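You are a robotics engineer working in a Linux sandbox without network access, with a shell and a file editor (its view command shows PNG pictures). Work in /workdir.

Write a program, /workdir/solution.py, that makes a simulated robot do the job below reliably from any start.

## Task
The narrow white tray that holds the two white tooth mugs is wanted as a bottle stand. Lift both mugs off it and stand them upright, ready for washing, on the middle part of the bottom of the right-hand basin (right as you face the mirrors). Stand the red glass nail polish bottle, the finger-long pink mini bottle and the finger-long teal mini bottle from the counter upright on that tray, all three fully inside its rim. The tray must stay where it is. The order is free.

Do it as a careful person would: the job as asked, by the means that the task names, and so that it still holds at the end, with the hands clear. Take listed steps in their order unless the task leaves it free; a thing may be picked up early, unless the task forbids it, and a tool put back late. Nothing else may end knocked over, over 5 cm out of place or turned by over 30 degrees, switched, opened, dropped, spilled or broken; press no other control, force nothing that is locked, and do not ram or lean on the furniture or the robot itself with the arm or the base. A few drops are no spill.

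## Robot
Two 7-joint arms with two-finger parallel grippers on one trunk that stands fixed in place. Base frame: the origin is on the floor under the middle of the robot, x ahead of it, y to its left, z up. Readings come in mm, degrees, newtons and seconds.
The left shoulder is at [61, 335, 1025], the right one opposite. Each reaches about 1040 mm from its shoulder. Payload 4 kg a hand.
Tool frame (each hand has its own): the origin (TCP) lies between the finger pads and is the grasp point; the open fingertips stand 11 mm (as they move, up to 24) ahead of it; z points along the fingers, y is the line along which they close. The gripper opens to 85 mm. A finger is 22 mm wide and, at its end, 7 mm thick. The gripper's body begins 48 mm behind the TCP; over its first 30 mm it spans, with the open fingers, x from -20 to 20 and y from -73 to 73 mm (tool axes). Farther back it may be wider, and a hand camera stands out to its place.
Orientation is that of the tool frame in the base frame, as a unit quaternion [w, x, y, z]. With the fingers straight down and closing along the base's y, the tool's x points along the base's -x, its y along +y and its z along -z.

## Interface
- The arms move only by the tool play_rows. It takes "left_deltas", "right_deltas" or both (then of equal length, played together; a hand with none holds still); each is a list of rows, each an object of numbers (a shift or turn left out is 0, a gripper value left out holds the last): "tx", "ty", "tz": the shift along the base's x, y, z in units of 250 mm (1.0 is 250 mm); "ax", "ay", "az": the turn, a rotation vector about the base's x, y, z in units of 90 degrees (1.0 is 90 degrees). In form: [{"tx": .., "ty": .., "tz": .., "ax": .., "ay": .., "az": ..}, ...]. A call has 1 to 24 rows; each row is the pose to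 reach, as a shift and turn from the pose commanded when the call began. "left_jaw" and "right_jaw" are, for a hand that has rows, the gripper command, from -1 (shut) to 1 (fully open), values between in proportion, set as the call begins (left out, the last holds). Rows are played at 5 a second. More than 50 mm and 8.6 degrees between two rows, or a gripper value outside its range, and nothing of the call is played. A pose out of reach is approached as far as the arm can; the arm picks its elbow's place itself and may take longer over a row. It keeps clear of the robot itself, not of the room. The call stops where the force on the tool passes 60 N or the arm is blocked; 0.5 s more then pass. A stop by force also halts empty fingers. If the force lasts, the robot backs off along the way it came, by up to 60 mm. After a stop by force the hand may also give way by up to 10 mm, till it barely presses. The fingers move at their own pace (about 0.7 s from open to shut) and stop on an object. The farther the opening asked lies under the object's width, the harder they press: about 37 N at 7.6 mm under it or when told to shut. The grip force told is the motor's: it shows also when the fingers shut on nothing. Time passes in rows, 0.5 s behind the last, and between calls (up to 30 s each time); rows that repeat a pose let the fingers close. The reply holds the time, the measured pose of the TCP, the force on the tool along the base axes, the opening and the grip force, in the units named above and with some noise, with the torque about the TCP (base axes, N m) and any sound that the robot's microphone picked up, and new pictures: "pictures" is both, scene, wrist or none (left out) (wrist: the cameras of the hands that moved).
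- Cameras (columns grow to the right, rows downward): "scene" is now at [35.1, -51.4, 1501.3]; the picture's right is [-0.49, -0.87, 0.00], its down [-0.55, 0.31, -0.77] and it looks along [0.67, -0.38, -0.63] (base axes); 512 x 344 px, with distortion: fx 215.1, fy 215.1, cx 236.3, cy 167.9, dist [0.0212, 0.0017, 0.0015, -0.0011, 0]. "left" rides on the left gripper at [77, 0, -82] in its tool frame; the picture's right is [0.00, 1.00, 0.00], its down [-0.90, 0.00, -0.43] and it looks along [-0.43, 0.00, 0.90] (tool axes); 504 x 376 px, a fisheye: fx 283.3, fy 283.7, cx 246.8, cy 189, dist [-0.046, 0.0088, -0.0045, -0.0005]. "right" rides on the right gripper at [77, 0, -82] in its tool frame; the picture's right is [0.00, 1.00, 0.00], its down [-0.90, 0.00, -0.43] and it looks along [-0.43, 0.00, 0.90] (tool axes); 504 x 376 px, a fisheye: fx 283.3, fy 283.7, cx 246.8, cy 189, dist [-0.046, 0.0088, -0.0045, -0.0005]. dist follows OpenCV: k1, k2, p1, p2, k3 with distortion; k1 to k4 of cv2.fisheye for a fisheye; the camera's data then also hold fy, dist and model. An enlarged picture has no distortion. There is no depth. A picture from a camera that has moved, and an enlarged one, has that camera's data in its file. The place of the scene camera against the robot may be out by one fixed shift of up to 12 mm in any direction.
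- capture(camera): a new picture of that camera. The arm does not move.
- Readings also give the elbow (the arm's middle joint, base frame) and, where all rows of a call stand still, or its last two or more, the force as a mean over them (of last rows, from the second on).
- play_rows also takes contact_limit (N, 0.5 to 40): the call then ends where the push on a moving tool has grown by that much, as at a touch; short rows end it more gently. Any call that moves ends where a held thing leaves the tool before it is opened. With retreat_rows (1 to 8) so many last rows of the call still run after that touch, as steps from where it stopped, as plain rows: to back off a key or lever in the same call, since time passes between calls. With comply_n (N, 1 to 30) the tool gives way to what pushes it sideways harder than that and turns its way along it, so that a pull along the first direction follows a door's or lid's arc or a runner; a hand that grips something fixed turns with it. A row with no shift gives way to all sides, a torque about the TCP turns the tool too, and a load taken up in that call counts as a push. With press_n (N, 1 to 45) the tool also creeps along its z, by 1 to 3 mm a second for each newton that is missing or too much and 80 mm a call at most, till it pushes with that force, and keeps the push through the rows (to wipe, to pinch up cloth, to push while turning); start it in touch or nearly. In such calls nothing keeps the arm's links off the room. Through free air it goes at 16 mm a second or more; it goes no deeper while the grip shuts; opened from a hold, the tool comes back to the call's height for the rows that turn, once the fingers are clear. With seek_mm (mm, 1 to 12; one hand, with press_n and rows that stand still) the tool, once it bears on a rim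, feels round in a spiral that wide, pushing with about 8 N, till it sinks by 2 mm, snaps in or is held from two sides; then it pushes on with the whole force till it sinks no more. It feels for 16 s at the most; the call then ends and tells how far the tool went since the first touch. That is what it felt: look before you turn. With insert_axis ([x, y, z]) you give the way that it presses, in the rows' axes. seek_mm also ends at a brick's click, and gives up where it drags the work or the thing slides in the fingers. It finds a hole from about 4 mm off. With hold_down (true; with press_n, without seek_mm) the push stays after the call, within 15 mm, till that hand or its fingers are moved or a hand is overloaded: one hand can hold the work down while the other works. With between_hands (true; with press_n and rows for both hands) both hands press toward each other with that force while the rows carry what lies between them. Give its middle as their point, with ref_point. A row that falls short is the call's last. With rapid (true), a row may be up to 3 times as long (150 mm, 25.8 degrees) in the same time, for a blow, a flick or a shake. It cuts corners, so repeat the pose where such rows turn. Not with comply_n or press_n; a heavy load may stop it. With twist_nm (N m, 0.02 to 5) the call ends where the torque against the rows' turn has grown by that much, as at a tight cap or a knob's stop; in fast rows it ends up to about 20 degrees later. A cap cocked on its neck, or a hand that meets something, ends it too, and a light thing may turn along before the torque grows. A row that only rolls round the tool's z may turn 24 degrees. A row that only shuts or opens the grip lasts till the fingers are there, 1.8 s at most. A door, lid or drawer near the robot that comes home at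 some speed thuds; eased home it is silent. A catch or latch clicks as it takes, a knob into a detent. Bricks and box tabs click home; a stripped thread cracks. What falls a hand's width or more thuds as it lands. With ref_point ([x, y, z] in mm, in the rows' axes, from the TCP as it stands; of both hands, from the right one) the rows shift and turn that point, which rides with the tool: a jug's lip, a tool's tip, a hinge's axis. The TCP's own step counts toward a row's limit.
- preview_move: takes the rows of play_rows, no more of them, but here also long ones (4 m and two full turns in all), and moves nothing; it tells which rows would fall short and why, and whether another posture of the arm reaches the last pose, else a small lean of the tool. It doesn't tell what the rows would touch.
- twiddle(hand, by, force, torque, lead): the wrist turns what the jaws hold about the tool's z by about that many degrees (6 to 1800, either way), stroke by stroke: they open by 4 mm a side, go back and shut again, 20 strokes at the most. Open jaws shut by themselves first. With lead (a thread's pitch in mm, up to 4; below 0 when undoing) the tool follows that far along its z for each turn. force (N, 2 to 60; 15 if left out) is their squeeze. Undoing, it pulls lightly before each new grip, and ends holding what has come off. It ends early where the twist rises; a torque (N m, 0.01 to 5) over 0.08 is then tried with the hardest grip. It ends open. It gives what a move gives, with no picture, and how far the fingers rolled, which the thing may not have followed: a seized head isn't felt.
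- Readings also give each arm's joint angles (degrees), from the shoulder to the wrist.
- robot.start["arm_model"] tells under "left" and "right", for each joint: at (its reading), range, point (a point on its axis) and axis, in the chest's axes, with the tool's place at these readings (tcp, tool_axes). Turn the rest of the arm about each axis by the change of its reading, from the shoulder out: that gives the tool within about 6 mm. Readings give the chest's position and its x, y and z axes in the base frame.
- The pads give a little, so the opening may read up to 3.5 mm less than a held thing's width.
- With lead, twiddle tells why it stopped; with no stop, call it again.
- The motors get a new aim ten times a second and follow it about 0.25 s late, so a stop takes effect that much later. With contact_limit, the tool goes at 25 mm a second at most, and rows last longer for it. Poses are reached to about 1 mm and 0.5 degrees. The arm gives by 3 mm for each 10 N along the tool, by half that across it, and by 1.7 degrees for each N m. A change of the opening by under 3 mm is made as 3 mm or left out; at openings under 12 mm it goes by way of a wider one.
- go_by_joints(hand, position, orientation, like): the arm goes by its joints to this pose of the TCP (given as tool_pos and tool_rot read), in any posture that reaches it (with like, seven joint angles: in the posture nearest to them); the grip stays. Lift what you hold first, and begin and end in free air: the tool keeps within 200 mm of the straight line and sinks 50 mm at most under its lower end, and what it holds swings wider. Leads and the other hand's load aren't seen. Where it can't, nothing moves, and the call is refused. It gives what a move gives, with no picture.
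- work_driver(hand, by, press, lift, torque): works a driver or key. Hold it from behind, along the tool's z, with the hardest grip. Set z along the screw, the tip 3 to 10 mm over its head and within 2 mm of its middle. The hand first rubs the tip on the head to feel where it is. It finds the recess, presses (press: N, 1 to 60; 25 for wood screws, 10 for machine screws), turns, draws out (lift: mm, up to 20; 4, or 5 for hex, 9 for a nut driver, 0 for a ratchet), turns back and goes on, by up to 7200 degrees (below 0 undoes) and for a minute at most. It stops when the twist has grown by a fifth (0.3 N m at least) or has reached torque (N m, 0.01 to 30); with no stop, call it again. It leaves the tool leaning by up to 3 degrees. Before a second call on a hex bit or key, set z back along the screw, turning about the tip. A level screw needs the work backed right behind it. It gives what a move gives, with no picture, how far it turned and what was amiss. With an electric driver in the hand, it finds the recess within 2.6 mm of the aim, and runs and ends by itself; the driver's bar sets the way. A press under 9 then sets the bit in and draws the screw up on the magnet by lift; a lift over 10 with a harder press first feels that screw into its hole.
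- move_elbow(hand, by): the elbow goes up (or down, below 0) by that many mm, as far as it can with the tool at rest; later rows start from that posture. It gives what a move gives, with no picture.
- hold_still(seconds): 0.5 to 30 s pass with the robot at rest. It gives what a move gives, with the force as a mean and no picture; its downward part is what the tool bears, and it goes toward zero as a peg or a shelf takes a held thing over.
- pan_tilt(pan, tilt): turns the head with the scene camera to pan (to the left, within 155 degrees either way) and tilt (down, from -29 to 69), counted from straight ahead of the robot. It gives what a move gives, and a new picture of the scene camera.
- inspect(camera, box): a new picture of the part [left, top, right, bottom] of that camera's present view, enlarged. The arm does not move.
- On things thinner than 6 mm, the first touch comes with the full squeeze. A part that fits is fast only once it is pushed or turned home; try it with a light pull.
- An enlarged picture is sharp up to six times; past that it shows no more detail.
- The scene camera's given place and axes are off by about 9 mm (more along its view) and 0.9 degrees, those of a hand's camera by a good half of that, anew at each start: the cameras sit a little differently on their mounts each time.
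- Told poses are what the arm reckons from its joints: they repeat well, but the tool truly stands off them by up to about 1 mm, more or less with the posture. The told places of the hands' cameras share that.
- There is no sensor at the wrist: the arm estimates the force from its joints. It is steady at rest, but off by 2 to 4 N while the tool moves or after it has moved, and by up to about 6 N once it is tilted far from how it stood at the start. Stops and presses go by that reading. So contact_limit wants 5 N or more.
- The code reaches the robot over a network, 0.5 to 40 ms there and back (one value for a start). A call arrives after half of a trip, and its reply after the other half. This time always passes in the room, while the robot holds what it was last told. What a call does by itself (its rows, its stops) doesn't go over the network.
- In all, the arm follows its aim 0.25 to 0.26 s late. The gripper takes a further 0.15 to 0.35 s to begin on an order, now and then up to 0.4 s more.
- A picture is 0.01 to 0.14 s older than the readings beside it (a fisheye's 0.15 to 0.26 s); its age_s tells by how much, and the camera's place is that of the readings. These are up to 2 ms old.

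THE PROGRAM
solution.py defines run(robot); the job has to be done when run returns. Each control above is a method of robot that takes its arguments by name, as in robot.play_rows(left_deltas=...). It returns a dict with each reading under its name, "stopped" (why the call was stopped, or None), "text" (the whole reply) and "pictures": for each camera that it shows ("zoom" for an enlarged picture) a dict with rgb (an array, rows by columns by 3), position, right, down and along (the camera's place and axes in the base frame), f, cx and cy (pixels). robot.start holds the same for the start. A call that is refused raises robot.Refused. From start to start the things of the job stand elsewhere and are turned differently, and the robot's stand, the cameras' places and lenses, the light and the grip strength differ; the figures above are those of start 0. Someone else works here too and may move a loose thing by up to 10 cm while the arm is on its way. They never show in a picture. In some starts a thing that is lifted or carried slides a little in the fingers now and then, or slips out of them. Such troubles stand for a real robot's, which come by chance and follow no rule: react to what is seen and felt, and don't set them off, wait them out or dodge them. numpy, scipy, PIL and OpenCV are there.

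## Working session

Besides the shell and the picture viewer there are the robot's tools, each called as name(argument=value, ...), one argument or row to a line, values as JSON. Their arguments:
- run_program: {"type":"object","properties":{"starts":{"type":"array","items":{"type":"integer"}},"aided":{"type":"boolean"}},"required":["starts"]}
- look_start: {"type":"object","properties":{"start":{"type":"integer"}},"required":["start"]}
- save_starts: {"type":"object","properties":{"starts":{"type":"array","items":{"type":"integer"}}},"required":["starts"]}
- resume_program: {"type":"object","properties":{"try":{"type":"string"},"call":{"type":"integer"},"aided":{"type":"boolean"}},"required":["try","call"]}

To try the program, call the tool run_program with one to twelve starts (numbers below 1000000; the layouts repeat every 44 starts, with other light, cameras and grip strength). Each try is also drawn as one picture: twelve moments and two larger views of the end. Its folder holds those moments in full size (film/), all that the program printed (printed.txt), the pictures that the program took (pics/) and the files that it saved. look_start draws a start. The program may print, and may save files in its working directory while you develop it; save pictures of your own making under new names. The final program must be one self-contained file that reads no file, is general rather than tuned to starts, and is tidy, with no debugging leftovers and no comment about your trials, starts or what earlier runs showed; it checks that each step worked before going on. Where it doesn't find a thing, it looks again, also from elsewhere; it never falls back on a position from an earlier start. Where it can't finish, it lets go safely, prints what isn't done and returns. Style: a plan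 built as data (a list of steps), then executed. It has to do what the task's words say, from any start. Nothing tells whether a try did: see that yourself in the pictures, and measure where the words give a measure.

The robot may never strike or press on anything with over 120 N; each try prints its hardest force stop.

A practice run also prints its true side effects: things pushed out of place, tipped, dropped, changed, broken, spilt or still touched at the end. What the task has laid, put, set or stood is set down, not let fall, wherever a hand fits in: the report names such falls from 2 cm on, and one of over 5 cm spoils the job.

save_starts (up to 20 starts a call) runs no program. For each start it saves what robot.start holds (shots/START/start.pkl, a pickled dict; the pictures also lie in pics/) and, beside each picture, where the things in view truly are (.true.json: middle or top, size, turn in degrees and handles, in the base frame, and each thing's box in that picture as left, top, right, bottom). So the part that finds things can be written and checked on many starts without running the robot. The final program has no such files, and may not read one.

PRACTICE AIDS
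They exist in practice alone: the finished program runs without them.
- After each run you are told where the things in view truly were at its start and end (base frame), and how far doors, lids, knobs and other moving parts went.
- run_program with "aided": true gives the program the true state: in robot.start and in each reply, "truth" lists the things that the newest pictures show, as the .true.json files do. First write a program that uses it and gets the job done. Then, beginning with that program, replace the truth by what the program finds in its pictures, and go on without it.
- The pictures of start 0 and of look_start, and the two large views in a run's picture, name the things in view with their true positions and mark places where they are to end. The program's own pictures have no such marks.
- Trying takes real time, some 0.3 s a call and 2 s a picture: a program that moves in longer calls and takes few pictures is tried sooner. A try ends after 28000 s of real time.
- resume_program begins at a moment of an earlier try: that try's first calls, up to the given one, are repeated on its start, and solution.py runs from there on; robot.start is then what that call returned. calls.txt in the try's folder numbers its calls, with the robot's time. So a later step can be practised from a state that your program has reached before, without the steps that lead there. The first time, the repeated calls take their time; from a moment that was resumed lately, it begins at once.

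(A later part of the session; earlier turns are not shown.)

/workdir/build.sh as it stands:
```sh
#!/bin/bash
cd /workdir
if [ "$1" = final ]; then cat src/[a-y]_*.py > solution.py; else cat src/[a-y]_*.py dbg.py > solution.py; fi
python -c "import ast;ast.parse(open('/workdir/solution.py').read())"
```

```bash
cd /workdir && ./build.sh final && wc solution.py && grep -n -i "truth\|open(\|pickle\|debug\|start0\|trial" solution.py; sed -n 1,420p solution.py
```

```text
  2346  13611 115860 solution.py
995:        return self.in_the_open(stops + (self.wrist_turns(start.angles, goal.angles) if self.load is None else []))
1007:    def in_the_open(self, stops):
1890:def share_in_the_open(eye, shape, pose):
1921:                   in_sight=min(share_seen, share_in_the_open(eye, shape, pose)))
1995:    def in_the_open(self, hand, stops):
1996:        return Router(hand.linkage, self.scene, hand_balls(FULL_OPENING), []).in_the_open(stops)
2003:        return self.in_the_open(hand, stops_at(linkage, poses, ELBOW_SWINGS[::2]))
2024:            if stops := self.in_the_open(hand, sight.stops(hand.linkage)):
"""Move two tooth mugs from their tray into the basin and stand three small bottles on the tray.

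Lengths are in mm and angles in degrees. Once the right-hand basin has been found, all work is done
in its frame: the origin lies on the floor under the middle of its bottom, u points to the wall,
v to the left and z up.
"""
import copy
import functools
import heapq
import itertools
from dataclasses import dataclass, field, replace

import cv2
import numpy as np
from scipy.ndimage import map_coordinates
from scipy.spatial import cKDTree
from scipy.spatial.transform import Rotation

UP = np.array([0.0, 0.0, 1.0])


# ---------------------------------------------------------------- geometry

def unit(vectors):
    vectors = np.asarray(vectors, float)
    return vectors / np.maximum(np.linalg.norm(vectors, axis=-1, keepdims=True), 1e-9)


def about_z(degrees):
    a = np.radians(np.asarray(degrees, float))
    c, s, o = np.cos(a), np.sin(a), np.zeros_like(a)
    return np.stack([c, -s, o, s, c, o, o, o, o + 1], -1).reshape(a.shape + (3, 3))


def about_y(degrees):
    a = np.radians(np.asarray(degrees, float))
    c, s, o = np.cos(a), np.sin(a), np.zeros_like(a)
    return np.stack([c, o, s, o, o + 1, o, -s, o, c], -1).reshape(a.shape + (3, 3))


def from_vector(degrees):
    return Rotation.from_rotvec(degrees, degrees=True).as_matrix()


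def to_vector(matrix):
    return Rotation.from_matrix(matrix).as_rotvec(degrees=True)


def ramp(values, zero, one):
    return np.clip((values - zero) / (one - zero), 0, 1).astype(np.float32)


def grid(*axes):
    return np.stack(np.meshgrid(*axes, indexing="ij"), -1).reshape(-1, len(axes)).astype(float)


def combined(rows, values):
    """Every row with every one of the values after it."""
    return np.c_[np.repeat(rows, len(values), 0), np.tile(values, len(rows))]


@dataclass
class Pose:
    """A place and an orientation; the columns of turn are the frame's axes."""
    place: np.ndarray
    turn: np.ndarray

    def __matmul__(self, other):
        return Pose(self.place + self.turn @ other.place, self.turn @ other.turn)

    def inverse(self):
        return Pose(-self.turn.T @ self.place, self.turn.T)

    def apply(self, points):
        return np.asarray(points, float) @ self.turn.T + self.place

    def shifted(self, by):
        return Pose(self.place + by, self.turn)

    def toward(self, other, part):
        swing = to_vector(other.turn @ self.turn.T)
        return Pose(self.place + (other.place - self.place) * part, from_vector(swing * part) @ self.turn)

    def gap(self, other):
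        """Distance and angle to another pose."""
        return np.linalg.norm(other.place - self.place), np.linalg.norm(to_vector(other.turn @ self.turn.T))


def flat_pose(u, v, yaw=0.0, z=0.0):
    return Pose(np.array([u, v, z], float), about_z(yaw))


def tool_turn(heading, tilt, roll=0.0):
    """Fingers leaning by tilt from straight down toward heading; with no roll the camera is underneath."""
    return about_z(heading) @ about_y(-tilt) @ np.diag([-1.0, 1.0, -1.0]) @ about_z(roll)


# ---------------------------------------------------------------- the furniture, in the basin's frame

COUNTER_Z, BOTTOM_Z, LEDGE_Z, TRAY_FLOOR_Z, TRAY_RIM_Z = 813.0, 827.0, 925.0, 929.0, 937.0
COUNTER_FRONT_U, WALL_U = -97.0, 288.0
BASIN_FRONT_U, BASIN_BACK_U, BASIN_HALF_V, BASIN_CORNER, LEDGE_FRONT_U = -112.0, 278.0, 290.0, 40.0, 135.0
OTHER_BASIN_V = 690.0
PLUG, PLUG_RADIUS = np.array([38.0, 0.0, 828.0]), 31.0
TAP = np.array([195.0, -5.0, LEDGE_Z])
MIRROR_U, MIRROR_RADIUS, MIRROR_ROUND_Z, MIRROR_VS = 175.0, 216.0, 1416.0, (-65.0, 525.0)
TRAY_HALF_LENGTH, TRAY_HALF_WIDTH, TRAY_CORNER, TRAY_WALL = 75.0, 39.0, 30.0, 3.0


# ---------------------------------------------------------------- the things

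@dataclass(frozen=True)
class Shape:
    """A thing that is round about its axis; heights count from its foot."""
    height: float
    solids: tuple          # (low, high, radius): cylinders that enclose it
    flanks: tuple          # (low, high, radius there, radius there): straight sides
    rings: tuple           # (height, radius, the way it faces, weight): circular edges
    sections: tuple        # (height, radius): discs within it that hide what lies beyond
    bands: tuple           # (colour, low, high, radius, upward slope, weight), the telling colour first
    colour_weight: float
    grip_height: float
    grip_width: float
    play: float            # how much wider than that the fingers stand when they come or go
    bore: float = -np.inf  # the radius of its hollow

    @property
    def radius(self):
        return self.solids[0][2]

    @property
    def lying_height(self):
        return min(self.radius, 28.3) if self.flanks[0][0] < 20 else 14.0


def mini_bottle(colour, label):
    return Shape(92.0, ((0, 74, 15.3), (74, 92, 12.0)), ((3, 63, 15.0, 15.0), (78, 91, 12.0, 11.7)),
                 ((1, 14.6, "down", 1), (17, 15.2, "out", 1), (56, 15.2, "out", 1), (76, 12.0, "out", 0.6),
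                  (91.7, 11.3, "up", 1.5)),
                 ((1, 14.5), (64, 14.5), (91, 11.3)),
                 ((colour, 3, 14, 15, 0, 2), (colour, 58, 64, 15, 0, 1), (colour, 66, 69, 13.5, 0.15, 1),
                  (label, 22, 52, 15, 0, 1), ("pale", 79, 89, 12, 0, 1)),
                 1.0, 55.0, 30.0, 15.0)


MUG = Shape(75.0, ((0, 75, 30.0),), ((12, 73, 26.9, 29.7),),
            ((74.3, 29.7, "up", 1), (74.6, 27.2, "up", 1), (1, 25.8, "down", 0.4), (5, 24.2, "inside", 0.7)),
            ((1, 25.5), (74.5, 29.5)),
            (("pale", 25, 65, 28, 0, 1),), 0.3, 52.0, 58.0, 18.0, 27.0)
POLISH = Shape(70.0, ((0, 36, 18.0), (36, 70, 7.5)), ((41, 68, 7.3, 6.1),),
               ((69.3, 5.6, "up", 1), (36.5, 7.4, "out", 1)),
               ((69, 5.6),),
               (("red", 8, 24, 14, 0, 0.8), ("red", 30, 34, 11, 1, 1.2), ("dark", 42, 66, 6.5, 0, 1.5)),
               1.0, 65.0, 14.0, 18.0)
SHAPES = {
    "first mug": MUG,
    "second mug": MUG,
    "nail polish": POLISH,
    "pink mini bottle": mini_bottle("pink", "pale"),
    "teal mini bottle": mini_bottle("teal", "dark"),
}
MUGS = [name for name, shape in SHAPES.items() if shape is MUG]
BOTTLES = [name for name in SHAPES if name not in MUGS]


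# ---------------------------------------------------------------- pictures

class View:
    """A picture with its camera's pose (axes: right, down, along) in some frame."""

    def __init__(self, picture, pose, faintest=0.004):
        self.picture, self.pose, self.faintest = picture, pose, faintest
        self.rgb = np.asarray(picture["rgb"], np.float32)
        self.focal = np.array([picture["f"], picture.get("fy", picture["f"])], np.float32)
        self.centre = np.array([picture["cx"], picture["cy"]], np.float32)
        self.size = np.array(self.rgb.shape[1::-1])
        self.free = np.full(self.rgb.shape[:2], 1e4, np.float32)      # how far each pixel sees before something known
        self.colours, self.spread_edges = {}, {}

    @staticmethod
    def told_pose(picture):
        left, _, right = np.linalg.svd(np.array([picture[k] for k in ("right", "down", "along")], float).T)
        return Pose(np.array(picture["position"], float), left @ right)

    def blunted(self, faintest):
        """The same view, blind to edges that are fainter than this."""
        view = View(self.picture, self.pose, faintest)
        view.free = self.free
        return view

    def lens(self, local):
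        """Pixels of points given in the camera's own axes."""
        x, y, z = local[..., 0], local[..., 1], local[..., 2]
        k = [float(c) for c in self.picture.get("dist", ())]
        if self.picture.get("model") == "fisheye":
            radius = np.hypot(x, y) + 1e-6
            angle = np.minimum(np.arctan2(radius, z), 1.3)
            square = angle * angle
            scale = angle * (1 + square * (k[0] + square * (k[1] + square * (k[2] + square * k[3])))) / radius
            a, b = x * scale, y * scale
        else:
            z = np.maximum(z, 1e-2)
            a, b = np.clip(x / z, -4, 4), np.clip(y / z, -4, 4)
            if k:
                square = np.minimum(a * a + b * b, 3.0)
                scale = 1 + square * (k[0] + square * (k[1] + square * k[4]))
                a, b = (a * scale + 2 * k[2] * a * b + k[3] * (square + 2 * a * a),
                        b * scale + k[2] * (square + 2 * b * b) + 2 * k[3] * a * b)
        return np.stack([a, b], -1) * self.focal + self.centre

    def local(self, points):
        return (np.asarray(points, np.float32) - self.pose.place.astype(np.float32)) @ self.pose.turn.astype(np.float32)

    def project(self, points):
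        return self.lens(self.local(points))

    def pixels_per_mm(self, point):
        return self.focal[0] / np.linalg.norm(point - self.pose.place)

    @staticmethod
    def sample(image, pixels, order=cv2.INTER_LINEAR):
        flat = pixels.reshape(-1, 2).astype(np.float32)
        count = len(flat)
        flat = np.concatenate([flat, np.zeros((-count % 1024, 2), np.float32)]).reshape(-1, 1024, 2)
        values = cv2.remap(image, flat, None, order)
        return values.reshape((-1,) + image.shape[2:])[:count].reshape(pixels.shape[:-1] + image.shape[2:])

    def hide(self, points, depth=None):
        """Note that the hull of these points covers what lies behind it."""
        local = self.local(points)
        local = local[local[:, 2] > 10]
        if len(local):
            cover = np.full_like(self.free, 1e4)
            hull = cv2.convexHull(np.round(self.lens(local)).astype(np.int32))
            cv2.fillConvexPoly(cover, hull, float(local[:, 2].mean() if depth is None else depth))
            self.free = np.minimum(self.free, cv2.erode(cover, np.ones((3, 3))))

    def sees(self, pixels, local):
        return ramp(self.sample(self.free, pixels, order=cv2.INTER_NEAREST) - local[..., 2], -2, 2)

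    def thin_edges(self):
        """The picture's edges as double-angle direction vectors; a clear edge has length 1."""
        smooth = cv2.GaussianBlur(np.sqrt(self.rgb + 4), (0, 0), 1.0)
        gx, gy = (cv2.Sobel(smooth, cv2.CV_32F, *order, scale=1 / 8) for order in ((1, 0), (0, 1)))
        xx, yy, xy = (gx * gx).mean(2), (gy * gy).mean(2), (gx * gy).mean(2)
        direction = np.dstack([xx - yy, 2 * xy])
        strength = np.sqrt(np.linalg.norm(direction, axis=2))
        angle = np.arctan2(direction[..., 1], direction[..., 0]) / 2
        step = np.dstack([np.cos(angle), np.sin(angle)])
        here = grid(np.arange(self.size[1]), np.arange(self.size[0]))[:, ::-1].reshape(step.shape)
        ridge = (strength >= self.sample(strength, here + step)) & (strength > self.sample(strength, here - step))
        noise = 3 * np.percentile(strength, 30) + self.faintest
        weight = ridge * strength ** 2 / (strength ** 2 + noise ** 2)
        return (unit(direction) * weight[..., None]).astype(np.float32)

    def edges(self, blur):
        """The same, spread over so many pixels."""
        blur = round(max(float(blur), 0.8), 1)
        if blur not in self.spread_edges:
            self.spread_edges[blur] = cv2.GaussianBlur(self.thin_edges, (0, 0), blur) * (2.3 * blur)
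        return self.spread_edges[blur]

    def match(self, points, tangents, shown, blur, local=False, foreshorten=False):
        """How well each outline (one per row of points) lies on the picture's edges, from 0 to about 1."""
        if not local:
            points, tangents = self.local(points), np.float32(tangents) @ np.float32(self.pose.turn)
        pixels = self.lens(points)
        along = self.lens(points + tangents) - pixels
        dx, dy = along[..., 0], along[..., 1]
        square = dx * dx + dy * dy + 1e-9
        found = self.sample(self.edges(blur), pixels)
        agree = (found[..., 0] * (dy * dy - dx * dx) - found[..., 1] * 2 * dx * dy) / square
        if foreshorten:
            shown = shown * np.minimum(1.3 * np.sqrt(square) * points[..., 2] / self.focal[0], 1)
        shown = np.broadcast_to(shown, agree.shape)
        seen = shown * self.sees(pixels, points)
        expected = 0.75 * seen.sum(-1) + 0.2 * shown.sum(-1) + 0.03 * agree.shape[-1]
        return (np.clip(agree, -0.3, 1.25) * seen).sum(-1) / expected


def in_chunks(score, guesses, *args):
    return np.concatenate([score(guesses[i:i + 1500], *args) for i in range(0, len(guesses), 1500)])


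def peaks(guesses, scores, apart, count):
    """The best guesses that lie at least apart (a value per column) from each other."""
    scores, best = scores.copy(), []
    while len(best) < count and np.isfinite(scores.max()):
        best.append(guesses[scores.argmax()])
        scores[(np.abs(guesses - best[-1]) < apart).all(1)] = -np.inf
    return best


def polish_guess(score, guess, spread, blurs, samples=160):
    """Climb to the nearest peak of score(guesses, blur) while the edges get sharper."""
    random = np.random.default_rng(0)
    guess, cover = np.array(guess, float), np.diag(np.square(np.asarray(spread, float)))
    for blur in np.repeat(blurs, 3):
        tries = random.multivariate_normal(guess, cover, samples, method="eigh")
        tries[0] = guess
        elite = tries[np.argsort(-score(tries, blur))[:samples // 10]]
        cover = 0.2 * cover + (elite - guess).T @ (elite - guess) / len(elite)
        guess = elite.mean(0)
    return guess, float(score(guess[None], blurs[-1])[0])


# ---------------------------------------------------------------- outlines

def line(start, end, count):
    points = np.linspace(start, end, count)
    return points, np.tile(unit(points[-1] - points[0]), (count, 1))


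def rounded_box(half_u, half_v, radius, z, step):
    """Points and tangents round a level rectangle with round corners."""
    pieces = []
    for quarter in range(4):
        a, b = (half_u, half_v) if quarter % 2 == 0 else (half_v, half_u)
        angles = np.radians(np.arange(0.5, count := max(2, round(1.57 * radius / step))) * 90 / count)
        ring = np.stack([np.cos(angles), np.sin(angles), 0 * angles], 1)
        arc = (ring * radius + [a - radius, b - radius, z], np.cross(UP, ring))
        side = line([a, radius - b, z], [a, b - radius, z], max(2, round(2 * (b - radius) / step)))
        pieces += [(p @ about_z(90 * quarter).T, t @ about_z(90 * quarter).T) for p, t in (side, arc)]
    return joined(pieces)


def joined(pieces):
    return tuple(np.concatenate(part) for part in zip(*pieces))


def laid_out(points, guesses, shift=True):
    """Model points under each guess of (u, v, yaw)."""
    turned = points @ np.swapaxes(about_z(guesses[:, 2]), 1, 2)
    return turned + guesses[:, None, :3] * [1, 1, 0] if shift else turned


def finger_outline(width):
    """The edges of both open pads that the hand's own camera sees against the background."""
    pieces = []
    for side in (-1, 1):
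        inner, outer = side * width / 2, side * (width / 2 + 6.6)
        pieces += [line([-11, inner, -24], [-11, inner, 6], 16),
                   line([-7, inner, 11.4], [7, inner, 11.4], 12),
                   line([10.25, inner + side, 9.7], [10.25, outer - side, 9.7], 10),
                   line([11, outer, 0], [11, outer, 7], 6)]
    return joined(pieces)


def camera_error(view, width):
    """How a hand camera truly sits, against its told pose, from where its fingers show (view: tool frame)."""
    points, tangents = finger_outline(width)
    points, tangents = view.local(points), tangents @ view.pose.turn
    behind = points + np.cross(tangents, unit(points)) * 1.5
    ahead = 2 * points - behind
    usual = np.array([4.0, 4.0, 8.0, 1.0])
    grey = cv2.GaussianBlur(view.rgb.mean(2), (0, 0), 1.0)

    def score(errors, blur):
        turns = about_z(errors[:, 3])
        moved = [(p - errors[:, None, :3]) @ turns for p in (points, behind, ahead)]
        one, other = (view.sample(grey, view.lens(p)) for p in moved[1:])
        contrast = np.minimum(np.abs(one - other) / (one + other + 1), 0.4).mean(1)
        return (view.match(moved[0], tangents @ turns, 1.0, blur, local=True) + contrast
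                - 0.002 * np.square(errors / usual).sum(1))

    steps = np.arange(-12, 12.1, 1.0)
    guesses = grid(steps, steps, np.arange(-21, 21.1, 1.5), [0])
    guess = guesses[in_chunks(score, guesses, 2.0).argmax()]
    error = polish_guess(score, guess, [1, 1, 1.5, 0.6], (2.0, 1.4, 1.0, 1.0), 300)[0]
    return Pose(error[:3], about_z(error[3]))


# ---------------------------------------------------------------- finding the basin

def circle(centre, radius, count, first=(1, 0, 0), second=(0, 1, 0), span=(0, 360)):
    angles = np.radians(np.linspace(*span, count, endpoint=False) + (span[1] - span[0]) / count / 2)[:, None]
    return (centre + radius * (np.cos(angles) * first + np.sin(angles) * second),
            np.cos(angles) * second - np.sin(angles) * first)


def basin_outline(step, v=0.0):
    points, tangents = rounded_box((BASIN_BACK_U - BASIN_FRONT_U) / 2, BASIN_HALF_V, BASIN_CORNER, LEDGE_Z - 3, step)
    return points + [(BASIN_BACK_U + BASIN_FRONT_U) / 2, v, 0], tangents


def vanity_outline(step):
    pieces = [line(*([COUNTER_FRONT_U, v, COUNTER_Z - 50] for v in (-800, 800)), round(800 / step))]
    for basin_v, mirror_v, apart in zip((0.0, OTHER_BASIN_V), MIRROR_VS, (step, 2 * step)):
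        pieces += [basin_outline(apart, basin_v), circle(PLUG + [0, basin_v, 0], PLUG_RADIUS, round(400 / apart)),
                   circle(np.array([MIRROR_U, mirror_v, MIRROR_ROUND_Z]), MIRROR_RADIUS - 3, round(1000 / apart),
                          (0, 1, 0), (0, 0, 1), (170, 370))]
    return joined(pieces)


def find_vanity(pictures):
    """The right-hand basin's frame from wide pictures; the first one is fitted closely and the others back it up.

    The basins look alike, but only this one has the dark towel and the red rag on its left.
    """
    views = view, *others = [View(picture, View.told_pose(picture)) for picture in pictures]
    grey = cv2.GaussianBlur(view.rgb.mean(2), (0, 0), 1.5)
    dark = ramp(grey / np.median(grey), 0.7, 0.5)
    reds = [ramp((each.rgb[..., 0] + 8) / (each.rgb[..., 1:].max(2) + 8), 1.35, 1.8) for each in views]
    towel, rag = grid([200], [225, 260, 295], [1100, 1170, 1240]), grid([-70, -30, 10], [330, 360], [820])

    def colour_cues(guesses):
        left, right = (np.mean([each.sample(red, each.project(laid_out(rag * [1, side, 1], guesses)))
                                for each, red in zip(views, reds)], (0, 2)) for side in (1, -1))
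        return 0.12 * view.sample(dark, view.project(laid_out(towel, guesses))).mean(1) + 0.3 * (left - right)

    def scorer(step):
        points, tangents = vanity_outline(step)

        def score(guesses, blur):
            placed, along = laid_out(points, guesses), laid_out(tangents, guesses, shift=False)
            cues = colour_cues(guesses) + 0.7 * np.mean([each.match(placed, along, 1.0, 5.0) for each in others], 0)
            if guesses.shape[1] == 3:
                return view.match(placed, along, 1.0, blur) + cues
            placed = placed + guesses[:, None, 3:4] * UP
```

run_program(
  starts=[2000,2004,2008,2012,2016,2020,2024,2028,2032,2036,2040,2045],
)

```text
start 2000: the program ran to its end; ended at 443 s after 252 calls; force stops 0; side effects: none; picture: runs/042_start2000/film.png
truly, at the start (base frame, mm): tooth mug middle [848.0, 221.0, 967.0], turned -117.0 degrees; far basin top [612.0, 35.0, 827.0], turned 180.0 degrees; tooth mug middle [788.0, 251.0, 967.0], turned -117.0 degrees; nail polish middle [769.0, -393.0, 848.0], turned -152.0 degrees; mug tray middle [815.0, 237.0, 931.0], turned -117.0 degrees; mini body lotion bottle middle [682.0, -343.0, 859.0], turned -56.0 degrees; mug tray top [815.0, 237.0, 929.0], turned -117.0 degrees; mini shampoo bottle middle [549.0, -324.0, 859.0], turned -1.0 degrees; far basin pop-up plug middle [650.0, 35.0, 843.0], slid to -9.0 (shut -9.0, open 3.0); squeegee middle [853.0, -172.0, 1016.0], turned -172.0 degrees; far tap lever middle [801.0, 30.0, 1051.0], turned to -0.0 degrees (shut 0.0, open 25.0)
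truly, at the end (base frame, mm): tooth mug middle [625.0, 141.0, 864.0], turned -74.0 degrees; far basin top [612.0, 35.0, 827.0], turned 180.0 degrees; tooth mug middle [640.0, -72.0, 864.0], turned -157.0 degrees; nail polish middle [812.0, 227.0, 964.0], turned -170.0 degrees; mug tray middle [815.0, 237.0, 931.0], turned -117.0 degrees; mini body lotion bottle middle [861.0, 223.0, 975.0], turned -24.0 degrees; mug tray top [815.0, 237.0, 929.0], turned -117.0 degrees; mini shampoo bottle middle [781.0, 265.0, 975.0], turned -34.0 degrees
truly, parts that move: far basin pop-up plug slides from -9 (shut) to 3 (open) mm: -9 at the start, -9 to -9 on the way, -9 at the end; far tap lever turns from 0 (shut) to 25 (open) degrees: -0 at the start, -0 to -0 on the way, -0 at the end; mirror door turns from 0 (shut) to 100 (open) degrees: 0 at the start, 0 to 0 on the way, 0 at the end; hair dryer button slides from 0 (shut) to 2 (open) mm: -0 at the start, -0 to -0 on the way, -0 at the end; near tap lever turns from 0 (shut) to 25 (open) degrees: -0 at the start, -0 to -0 on the way, -0 at the end; near basin pop-up plug slides from -9 (shut) to 3 (open) mm: -9 at the start, -9 to -9 on the way, -9 at the end
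Everything is in place.

start 2004: the program ran to its end; ended at 451 s after 252 calls; force stops 0; side effects: none; picture: runs/042_start2004/film.png
truly, at the start (base frame, mm): tooth mug middle [849.0, 18.0, 967.0], turned 38.0 degrees; far basin top [662.0, -165.0, 827.0], turned 180.0 degrees; tooth mug middle [891.0, -35.0, 967.0], turned 38.0 degrees; mug tray middle [871.0, -9.0, 931.0], turned 38.0 degrees; mini body lotion bottle middle [707.0, -617.0, 859.0], turned -70.0 degrees; mug tray top [871.0, -9.0, 929.0], turned 38.0 degrees; mini shampoo bottle middle [615.0, -491.0, 859.0], turned 19.0 degrees; cleaning rag middle [652.0, 180.0, 825.0], its own corners [[740.0, 201.0, 816.0], [582.0, 198.0, 816.0], [584.0, 147.0, 816.0], [734.0, 161.0, 816.0]], 53% lying open
truly, at the end (base frame, mm): tooth mug middle [692.0, -271.0, 864.0], turned 19.0 degrees; far basin top [662.0, -165.0, 827.0], turned 180.0 degrees; tooth mug middle [677.0, -59.0, 864.0], turned 78.0 degrees; nail polish middle [876.0, -6.0, 964.0], turned -53.0 degrees; mug tray middle [871.0, -9.0, 931.0], turned 38.0 degrees; mini body lotion bottle middle [891.0, -53.0, 975.0], turned 17.0 degrees; mug tray top [871.0, -9.0, 929.0], turned 38.0 degrees; mini shampoo bottle middle [834.0, 18.0, 975.0], turned -15.0 degrees
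truly, parts that move: far tap lever turns from 0 (shut) to 25 (open) degrees: -0 at the start, -0 to -0 on the way, -0 at the end; far basin pop-up plug slides from -9 (shut) to 3 (open) mm: -9 at the start, -9 to -9 on the way, -9 at the end; mirror door turns from 0 (shut) to 100 (open) degrees: 0 at the start, 0 to 0 on the way, 0 at the end; hair dryer button slides from 0 (shut) to 2 (open) mm: -0 at the start, -0 to -0 on the way, -0 at the end
Everything is in place.

start 2008: the program ran to its end; ended at 426 s after 249 calls; force stops 0; side effects: none; picture: runs/042_start2008/film.png
truly, at the start (base frame, mm): tooth mug middle [894.0, -60.0, 967.0], turned -180.0 degrees; far basin top [662.0, -215.0, 827.0], turned -180.0 degrees; tooth mug middle [894.0, 7.0, 967.0], turned 180.0 degrees; nail polish middle [648.0, -752.0, 848.0], turned -75.0 degrees; mug tray middle [894.0, -25.0, 931.0], turned 180.0 degrees; mini body lotion bottle middle [740.0, -660.0, 859.0], turned 69.0 degrees; mug tray top [894.0, -25.0, 929.0], turned 180.0 degrees; mini shampoo bottle middle [631.0, -536.0, 859.0], turned -78.0 degrees; cleaning rag middle [652.0, 130.0, 825.0], its own corners [[740.0, 152.0, 816.0], [582.0, 148.0, 816.0], [584.0, 97.0, 816.0], [734.0, 111.0, 816.0]], 53% lying open
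truly, at the end (base frame, mm): tooth mug middle [692.0, -320.0, 864.0], turned -170.0 degrees; far basin top [662.0, -215.0, 827.0], turned -180.0 degrees; tooth mug middle [676.0, -109.0, 864.0], turned -140.0 degrees; nail polish middle [905.0, -25.0, 964.0], turned -44.0 degrees; mug tray middle [894.0, -25.0, 931.0], turned -180.0 degrees; mini body lotion bottle middle [887.0, 19.0, 975.0], turned 119.0 degrees; mug tray top [894.0, -25.0, 929.0], turned -180.0 degrees; mini shampoo bottle middle [887.0, -71.0, 975.0], turned -118.0 degrees
truly, parts that move: far tap lever turns from 0 (shut) to 25 (open) degrees: -0 at the start, -0 to -0 on the way, -0 at the end; far basin pop-up plug slides from -9 (shut) to 3 (open) mm: -9 at the start, -9 to -9 on the way, -9 at the end; mirror door turns from 0 (shut) to 100 (open) degrees: 0 at the start, 0 to 0 on the way, 0 at the end; hair dryer button slides from 0 (shut) to 2 (open) mm: -0 at the start, -0 to -0 on the way, -0 at the end
Everything is in place.

start 2012: the program ran to its end; ended at 423 s after 239 calls; force stops 0; side effects: none; picture: runs/042_start2012/film.png
truly, at the start (base frame, mm): tooth mug middle [632.0, 635.0, 967.0], turned -138.0 degrees; far basin top [549.0, 387.0, 827.0], turned -135.0 degrees; tooth mug middle [588.0, 685.0, 967.0], turned -139.0 degrees; nail polish middle [931.0, 100.0, 848.0], turned -63.0 degrees; mug tray middle [609.0, 661.0, 931.0], turned -139.0 degrees; mini body lotion bottle middle [733.0, 94.0, 859.0], turned -49.0 degrees; mug tray top [609.0, 661.0, 929.0], turned -139.0 degrees; mini shampoo bottle middle [858.0, 14.0, 859.0], turned 144.0 degrees; hand towel middle [531.0, 755.0, 1220.0], its own corners [[523.0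, 806.0, 982.0], [587.0, 672.0, 995.0], [497.0, 843.0, 1235.0], [436.0, 711.0, 1240.0]], 8% lying open; cleaning rag middle [298.0, 623.0, 825.0], its own corners [[345.0, 701.0, 816.0], [236.0, 587.0, 816.0], [273.0, 552.0, 816.0], [369.0, 668.0, 816.0]], 53% lying open; far tap lever middle [687.0, 517.0, 1051.0], turned to -0.0 degrees (shut 0.0, open 25.0)
truly, at the end (base frame, mm): tooth mug middle [650.0, 336.0, 864.0], turned 147.0 degrees; far basin top [549.0, 387.0, 827.0], turned -135.0 degrees; tooth mug middle [567.0, 339.0, 864.0], turned 78.0 degrees; nail polish middle [631.0, 626.0, 964.0], turned 5.0 degrees; mug tray middle [609.0, 661.0, 931.0], turned -138.0 degrees; mini body lotion bottle middle [570.0, 689.0, 975.0], turned -23.0 degrees; mug tray top [609.0, 661.0, 929.0], turned -138.0 degrees; mini shampoo bottle middle [614.0, 666.0, 975.0], turned -134.0 degrees; big flush button middle [283.0, -632.0, 1044.0], slid to -0.0 (shut 0.0, open 5.0); near tap lever middle [198.0, 1006.0, 1051.0], turned to -0.0 degrees (shut 0.0, open 25.0); near basin pop-up plug middle [88.0, 902.0, 843.0], slid to -9.0 (shut -9.0, open 3.0); toilet roll middle [448.0, -575.0, 794.0], turned 0.0 degrees; cleaning rag middle [298.0, 623.0, 825.0], its own corners [[345.0, 701.0, 816.0], [236.0, 587.0, 816.0], [273.0, 552.0, 816.0], [369.0, 668.0, 816.0]], 53% lying open; hand soap pump middle [91.0, 1136.0, 1081.0], slid to -0.0 (shut 0.0, open 13.0)
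truly, parts that move: far tap lever turns from 0 (shut) to 25 (open) degrees: -0 at the start, -0 to -0 on the way, -0 at the end; near tap lever turns from 0 (shut) to 25 (open) degrees: -0 at the start, -0 to -0 on the way, -0 at the end; near basin pop-up plug slides from -9 (shut) to 3 (open) mm: -9 at the start, -9 to -9 on the way, -9 at the end; far basin pop-up plug slides from -9 (shut) to 3 (open) mm: -9 at the start, -9 to -9 on the way, -9 at the end; hand soap pump slides from 0 (shut) to 13 (open) mm: -0 at the start, -0 to -0 on the way, -0 at the end; hair dryer button slides from 0 (shut) to 2 (open) mm: -0 at the start, -0 to -0 on the way, -0 at the end; mirror door turns from 0 (shut) to 100 (open) degrees: 0 at the start, 0 to 0 on the way, 0 at the end; big flush button slides from 0 (shut) to 5 (open) mm: -0 at the start, -0 to -0 on the way, -0 at the end
Everything is in place.

start 2016: the program ran to its end; ended at 408 s after 220 calls; force stops 0; side effects: none; picture: runs/042_start2016/film.png
truly, at the start (base frame, mm): tooth mug middle [831.0, 217.0, 967.0], turned -19.0 degrees; far basin top [612.0, 35.0, 827.0], turned -180.0 degrees; tooth mug middle [810.0, 154.0, 967.0], turned -19.0 degrees; nail polish middle [552.0, -428.0, 848.0], turned -147.0 degrees; mug tray middle [820.0, 184.0, 931.0], turned -19.0 degrees; mini body lotion bottle middle [713.0, -462.0, 859.0], turned -153.0 degrees; mug tray top [820.0, 184.0, 929.0], turned -19.0 degrees; mini shampoo bottle middle [694.0, -368.0, 859.0], turned -145.0 degrees
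truly, at the end (base frame, mm): tooth mug middle [589.0, -10.0, 864.0], turned -129.0 degrees; far basin top [612.0, 35.0, 827.0], turned -180.0 degrees; tooth mug middle [646.0, -73.0, 864.0], turned -38.0 degrees; nail polish middle [841.0, 223.0, 964.0], turned -68.0 degrees; mug tray middle [820.0, 184.0, 931.0], turned -19.0 degrees; mini body lotion bottle middle [811.0, 138.0, 975.0], turned -175.0 degrees; mug tray top [820.0, 184.0, 929.0], turned -19.0 degrees; mini shampoo bottle middle [811.0, 188.0, 975.0], turned -112.0 degrees
truly, parts that move: far tap lever turns from 0 (shut) to 25 (open) degrees: -0 at the start, -0 to -0 on the way, -0 at the end; far basin pop-up plug slides from -9 (shut) to 3 (open) mm: -9 at the start, -9 to -9 on the way, -9 at the end; mirror door turns from 0 (shut) to 100 (open) degrees: 0 at the start, 0 to 0 on the way, 0 at the end; hair dryer button slides from 0 (shut) to 2 (open) mm: -0 at the start, -0 to -0 on the way, -0 at the end; near tap lever turns from 0 (shut) to 25 (open) degrees: -0 at the start, -0 to -0 on the way, -0 at the end; near basin pop-up plug slides from -9 (shut) to 3 (open) mm: -9 at the start, -9 to -9 on the way, -9 at the end
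Everything is in place.

start 2020: the program ran to its end; ended at 547 s after 305 calls; force stops 0; side effects: none; picture: runs/042_start2020/film.png
truly, at the start (base frame, mm): tooth mug middle [946.0, 173.0, 967.0], turned -39.0 degrees; far basin top [712.0, -65.0, 827.0], turned 180.0 degrees; tooth mug middle [904.0, 121.0, 967.0], turned -38.0 degrees; mug tray middle [923.0, 145.0, 931.0], turned -38.0 degrees; mini body lotion bottle middle [634.0, -383.0, 859.0], turned -8.0 degrees; mug tray top [923.0, 145.0, 929.0], turned -38.0 degrees; near basin pop-up plug middle [750.0, 625.0, 843.0], slid to -9.0 (shut -9.0, open 3.0)
truly, at the end (base frame, mm): tooth mug middle [686.0, -109.0, 864.0], turned -108.0 degrees; far basin top [712.0, -65.0, 827.0], turned 180.0 degrees; tooth mug middle [741.0, -173.0, 864.0], turned -63.0 degrees; nail polish middle [928.0, 142.0, 964.0], turned -136.0 degrees; mug tray middle [923.0, 145.0, 931.0], turned -38.0 degrees; mini body lotion bottle middle [944.0, 189.0, 975.0], turned 28.0 degrees; mug tray top [923.0, 145.0, 929.0], turned -38.0 degrees; mini shampoo bottle middle [888.0, 118.0, 975.0], turned 114.0 degrees
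truly, parts that move: near basin pop-up plug slides from -9 (shut) to 3 (open) mm: -9 at the start, -9 to -9 on the way, -9 at the end; far tap lever turns from 0 (shut) to 25 (open) degrees: -0 at the start, -0 to -0 on the way, -0 at the end; far basin pop-up plug slides from -9 (shut) to 3 (open) mm: -9 at the start, -9 to -9 on the way, -9 at the end; mirror door turns from 0 (shut) to 100 (open) degrees: 0 at the start, 0 to 0 on the way, 0 at the end; near tap lever turns from 0 (shut) to 25 (open) degrees: -0 at the start, -0 to -0 on the way, -0 at the end; hair dryer button slides from 0 (shut) to 2 (open) mm: -0 at the start, -0 to -0 on the way, -0 at the end
Everything is in place.

start 2024: the program ran to its end; ended at 385 s after 223 calls; force stops 0; side effects: none; picture: runs/042_start2024/film.png
truly, at the start (base frame, mm): tooth mug middle [835.0, -83.0, 967.0], turned 118.0 degrees; far basin top [662.0, -165.0, 827.0], turned 180.0 degrees; tooth mug middle [894.0, -51.0, 967.0], turned 118.0 degrees; nail polish middle [799.0, -535.0, 848.0], turned 161.0 degrees; mug tray middle [865.0, -66.0, 931.0], turned 118.0 degrees; mini body lotion bottle middle [679.0, -569.0, 859.0], turned 86.0 degrees; mug tray top [865.0, -66.0, 929.0], turned 118.0 degrees; mini shampoo bottle middle [590.0, -561.0, 859.0], turned -130.0 degrees; cleaning rag middle [652.0, 180.0, 825.0], its own corners [[740.0, 201.0, 816.0], [582.0, 198.0, 816.0], [584.0, 147.0, 816.0], [734.0, 161.0, 816.0]], 53% lying open
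truly, at the end (base frame, mm): tooth mug middle [693.0, -276.0, 864.0], turned 63.0 degrees; far basin top [662.0, -165.0, 827.0], turned 180.0 degrees; tooth mug middle [634.0, -210.0, 864.0], turned 51.0 degrees; nail polish middle [825.0, -79.0, 964.0], turned 149.0 degrees; mug tray middle [865.0, -66.0, 931.0], turned 118.0 degrees; mini body lotion bottle middle [911.0, -52.0, 975.0], turned 35.0 degrees; mug tray top [865.0, -66.0, 929.0], turned 118.0 degrees; mini shampoo bottle middle [865.0, -66.0, 975.0], turned -92.0 degrees
truly, parts that move: far tap lever turns from 0 (shut) to 25 (open) degrees: -0 at the start, -0 to -0 on the way, -0 at the end; far basin pop-up plug slides from -9 (shut) to 3 (open) mm: -9 at the start, -9 to -9 on the way, -9 at the end; near tap lever turns from 0 (shut) to 25 (open) degrees: -0 at the start, -0 to -0 on the way, -0 at the end; near basin pop-up plug slides from -9 (shut) to 3 (open) mm: -9 at the start, -9 to -9 on the way, -9 at the end; hair dryer button slides from 0 (shut) to 2 (open) mm: -0 at the start, -0 to -0 on the way, -0 at the end; mirror door turns from 0 (shut) to 100 (open) degrees: 0 at the start, 0 to 0 on the way, 0 at the end
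Everything is in place.

start 2028: the program ran to its end; ended at 469 s after 245 calls; force stops 0; side effects: none; picture: runs/042_start2028/film.png
truly, at the start (base frame, mm): tooth mug middle [880.0, 101.0, 967.0], turned -8.0 degrees; far basin top [662.0, -165.0, 827.0], turned -180.0 degrees; tooth mug middle [870.0, 34.0, 967.0], turned -8.0 degrees; mug tray middle [875.0, 66.0, 931.0], turned -8.0 degrees; mini body lotion bottle middle [721.0, -643.0, 859.0], turned 45.0 degrees; mug tray top [875.0, 66.0, 929.0], turned -8.0 degrees; mini shampoo bottle middle [666.0, -495.0, 859.0], turned 30.0 degrees; near basin pop-up plug middle [700.0, 525.0, 843.0], slid to -9.0 (shut -9.0, open 3.0); near tap lever middle [851.0, 521.0, 1051.0], turned to -0.0 degrees (shut 0.0, open 25.0); hand soap dispenser middle [872.0, 697.0, 992.0], turned -30.0 degrees
truly, at the end (base frame, mm): tooth mug middle [655.0, -102.0, 864.0], turned -77.0 degrees; far basin top [662.0, -165.0, 827.0], turned -180.0 degrees; tooth mug middle [693.0, -274.0, 864.0], turned -38.0 degrees; nail polish middle [879.0, 24.0, 964.0], turned 18.0 degrees; mug tray middle [875.0, 66.0, 931.0], turned -8.0 degrees; mini body lotion bottle middle [892.0, 112.0, 975.0], turned 67.0 degrees; mug tray top [875.0, 66.0, 929.0], turned -8.0 degrees; mini shampoo bottle middle [866.0, 67.0, 975.0], turned -3.0 degrees
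truly, parts that move: near basin pop-up plug slides from -9 (shut) to 3 (open) mm: -9 at the start, -9 to -9 on the way, -9 at the end; near tap lever turns from 0 (shut) to 25 (open) degrees: -0 at the start, -0 to -0 on the way, -0 at the end; far tap lever turns from 0 (shut) to 25 (open) degrees: -0 at the start, -0 to -0 on the way, -0 at the end; far basin pop-up plug slides from -9 (shut) to 3 (open) mm: -9 at the start, -9 to -9 on the way, -9 at the end; hair dryer button slides from 0 (shut) to 2 (open) mm: -0 at the start, -0 to -0 on the way, -0 at the end; mirror door turns from 0 (shut) to 100 (open) degrees: 0 at the start, 0 to 0 on the way, 0 at the end
the second mug can't be set down there as it is held
Everything is in place.

start 2032: the program ran to its end; ended at 418 s after 222 calls; force stops 0; side effects: none; picture: runs/042_start2032/film.png
truly, at the start (base frame, mm): tooth mug middle [809.0, -31.0, 967.0], turned 156.0 degrees; far basin top [612.0, -165.0, 827.0], turned 180.0 degrees; tooth mug middle [836.0, 30.0, 967.0], turned 156.0 degrees; nail polish middle [699.0, -696.0, 848.0], turned -111.0 degrees; mug tray middle [823.0, 1.0, 931.0], turned 156.0 degrees; mini body lotion bottle middle [750.0, -563.0, 859.0], turned -138.0 degrees; mug tray top [823.0, 1.0, 929.0], turned 156.0 degrees; mini shampoo bottle middle [676.0, -584.0, 859.0], turned 9.0 degrees; near basin pop-up plug middle [650.0, 525.0, 843.0], slid to -9.0 (shut -9.0, open 3.0); near tap lever middle [801.0, 521.0, 1051.0], turned to -0.0 degrees (shut 0.0, open 25.0)
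truly, at the end (base frame, mm): tooth mug middle [641.0, -272.0, 864.0], turned 63.0 degrees; far basin top [612.0, -165.0, 827.0], turned 180.0 degrees; tooth mug middle [587.0, -210.0, 864.0], turned 60.0 degrees; nail polish middle [816.0, 7.0, 964.0], turned -55.0 degrees; mug tray middle [823.0, 1.0, 931.0], turned 156.0 degrees; mini body lotion bottle middle [848.0, 42.0, 975.0], turned -121.0 degrees; mug tray top [823.0, 1.0, 929.0], turned 156.0 degrees; mini shampoo bottle middle [811.0, -42.0, 975.0], turned 124.0 degrees
truly, parts that move: near basin pop-up plug slides from -9 (shut) to 3 (open) mm: -9 at the start, -9 to -9 on the way, -9 at the end; near tap lever turns from 0 (shut) to 25 (open) degrees: -0 at the start, -0 to -0 on the way, -0 at the end; far tap lever turns from 0 (shut) to 25 (open) degrees: -0 at the start, -0 to -0 on the way, -0 at the end; far basin pop-up plug slides from -9 (shut) to 3 (open) mm: -9 at the start, -9 to -9 on the way, -9 at the end; mirror door turns from 0 (shut) to 100 (open) degrees: 0 at the start, 0 to 0 on the way, 0 at the end; hair dryer button slides from 0 (shut) to 2 (open) mm: -0 at the start, -0 to -0 on the way, -0 at the end
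Everything is in place.

start 2036: the program ran to its end; ended at 406 s after 232 calls; force stops 0; side effects: none; picture: runs/042_start2036/film.png
truly, at the start (base frame, mm): tooth mug middle [785.0, -48.0, 967.0], turned 57.0 degrees; far basin top [612.0, -165.0, 827.0], turned -180.0 degrees; tooth mug middle [841.0, -85.0, 967.0], turned 57.0 degrees; nail polish middle [698.0, -598.0, 848.0], turned 20.0 degrees; mug tray middle [814.0, -67.0, 931.0], turned 57.0 degrees; mini body lotion bottle middle [752.0, -693.0, 859.0], turned 91.0 degrees; mini shampoo bottle middle [559.0, -533.0, 859.0], turned 114.0 degrees; near basin pop-up plug middle [650.0, 525.0, 843.0], slid to -9.0 (shut -9.0, open 3.0)
truly, at the end (base frame, mm): tooth mug middle [641.0, -277.0, 864.0], turned 36.0 degrees; far basin top [612.0, -165.0, 827.0], turned -180.0 degrees; tooth mug middle [585.0, -214.0, 864.0], turned -13.0 degrees; nail polish middle [853.0, -85.0, 964.0], turned 101.0 degrees; mug tray middle [814.0, -67.0, 931.0], turned 57.0 degrees; mini body lotion bottle middle [808.0, -75.0, 975.0], turned 158.0 degrees; mug tray top [814.0, -67.0, 929.0], turned 57.0 degrees; mini shampoo bottle middle [780.0, -33.0, 975.0], turned 70.0 degrees
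truly, parts that move: near basin pop-up plug slides from -9 (shut) to 3 (open) mm: -9 at the start, -9 to -9 on the way, -9 at the end; far tap lever turns from 0 (shut) to 25 (open) degrees: -0 at the start, -0 to -0 on the way, -0 at the end; far basin pop-up plug slides from -9 (shut) to 3 (open) mm: -9 at the start, -9 to -9 on the way, -9 at the end; mirror door turns from 0 (shut) to 100 (open) degrees: 0 at the start, 0 to 0 on the way, 0 at the end; hair dryer button slides from 0 (shut) to 2 (open) mm: -0 at the start, -0 to -0 on the way, -0 at the end; near tap lever turns from 0 (shut) to 25 (open) degrees: -0 at the start, -0 to -0 on the way, -0 at the end
Everything is in place.

start 2040: the program ran to its end; ended at 480 s after 259 calls; force stops 0; side effects: none; picture: runs/042_start2040/film.png
truly, at the start (base frame, mm): tooth mug middle [808.0, 190.0, 967.0], turned 163.0 degrees; far basin top [612.0, 35.0, 827.0], turned 180.0 degrees; tooth mug middle [828.0, 254.0, 967.0], turned 163.0 degrees; nail polish middle [657.0, -455.0, 848.0], turned -28.0 degrees; mug tray middle [818.0, 224.0, 931.0], turned 163.0 degrees; mini body lotion bottle middle [711.0, -309.0, 859.0], turned 8.0 degrees; mug tray top [818.0, 224.0, 929.0], turned 163.0 degrees; mini shampoo bottle middle [592.0, -277.0, 859.0], turned 17.0 degrees; far basin pop-up plug middle [650.0, 35.0, 843.0], slid to -9.0 (shut -9.0, open 3.0); cleaning rag middle [602.0, 380.0, 825.0], its own corners [[690.0, 401.0, 816.0], [532.0, 398.0, 816.0], [534.0, 347.0, 816.0], [684.0, 361.0, 816.0]], 53% lying open; far tap lever middle [801.0, 30.0, 1051.0], turned to -0.0 degrees (shut 0.0, open 25.0)
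truly, at the end (base frame, mm): tooth mug middle [639.0, -77.0, 864.0], turned 152.0 degrees; far basin top [612.0, 35.0, 827.0], turned 180.0 degrees; tooth mug middle [584.0, -14.0, 864.0], turned 53.0 degrees; nail polish middle [813.0, 228.0, 964.0], turned -4.0 degrees; mug tray middle [818.0, 224.0, 931.0], turned 163.0 degrees; mini body lotion bottle middle [841.0, 266.0, 975.0], turned 102.0 degrees; mug tray top [818.0, 224.0, 929.0], turned 163.0 degrees; mini shampoo bottle middle [814.0, 178.0, 975.0], turned -39.0 degrees
truly, parts that move: far basin pop-up plug slides from -9 (shut) to 3 (open) mm: -9 at the start, -9 to -9 on the way, -9 at the end; far tap lever turns from 0 (shut) to 25 (open) degrees: -0 at the start, -0 to -0 on the way, -0 at the end; hair dryer button slides from 0 (shut) to 2 (open) mm: -0 at the start, -0 to -0 on the way, -0 at the end; mirror door turns from 0 (shut) to 100 (open) degrees: 0 at the start, 0 to 0 on the way, 0 at the end
Everything is in place.

start 2045: the program ran to its end; ended at 394 s after 223 calls; force stops 0; side effects: none; picture: runs/042_start2045/film.png
truly, at the start (base frame, mm): tooth mug middle [786.0, 59.0, 967.0], turned 49.0 degrees; far basin top [612.0, -65.0, 827.0], turned -180.0 degrees; tooth mug middle [837.0, 15.0, 967.0], turned 49.0 degrees; nail polish middle [656.0, -486.0, 848.0], turned -18.0 degrees; mug tray middle [813.0, 36.0, 931.0], turned 49.0 degrees; mini body lotion bottle middle [559.0, -499.0, 859.0], turned 76.0 degrees; mug tray top [813.0, 36.0, 929.0], turned 49.0 degrees; mini shampoo bottle middle [749.0, -378.0, 859.0], turned 102.0 degrees; near basin pop-up plug middle [650.0, 625.0, 843.0], slid to -9.0 (shut -9.0, open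 3.0); near tap lever middle [801.0, 621.0, 1051.0], turned to -0.0 degrees (shut 0.0, open 25.0); far basin pop-up plug middle [650.0, -65.0, 843.0], slid to -9.0 (shut -9.0, open 3.0); hand soap dispenser middle [822.0, 797.0, 992.0], turned -30.0 degrees; cleaning rag middle [602.0, 280.0, 825.0], its own corners [[690.0, 302.0, 816.0], [532.0, 298.0, 816.0], [534.0, 247.0, 816.0], [684.0, 261.0, 816.0]], 53% lying open
truly, at the end (base frame, mm): tooth mug middle [643.0, -174.0, 864.0], turned 30.0 degrees; far basin top [612.0, -65.0, 827.0], turned -180.0 degrees; tooth mug middle [589.0, -112.0, 864.0], turned -18.0 degrees; nail polish middle [782.0, 62.0, 964.0], turned 111.0 degrees; mug tray middle [813.0, 36.0, 931.0], turned 49.0 degrees; mini body lotion bottle middle [851.0, 5.0, 975.0], turned 81.0 degrees; mug tray top [813.0, 36.0, 929.0], turned 49.0 degrees; mini shampoo bottle middle [815.0, 34.0, 975.0], turned 17.0 degrees; hair dryer button middle [626.0, -734.0, 868.0], slid to -0.0 (shut 0.0, open 2.0)
truly, parts that move: near basin pop-up plug slides from -9 (shut) to 3 (open) mm: -9 at the start, -9 to -9 on the way, -9 at the end; near tap lever turns from 0 (shut) to 25 (open) degrees: -0 at the start, -0 to -0 on the way, -0 at the end; far basin pop-up plug slides from -9 (shut) to 3 (open) mm: -9 at the start, -9 to -9 on the way, -9 at the end; far tap lever turns from 0 (shut) to 25 (open) degrees: -0 at the start, -0 to -0 on the way, -0 at the end; mirror door turns from 0 (shut) to 100 (open) degrees: 0 at the start, 0 to 0 on the way, 0 at the end; hair dryer button slides from 0 (shut) to 2 (open) mm: -0 at the start, -0 to -0 on the way, -0 at the end
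Everything is in place.
```

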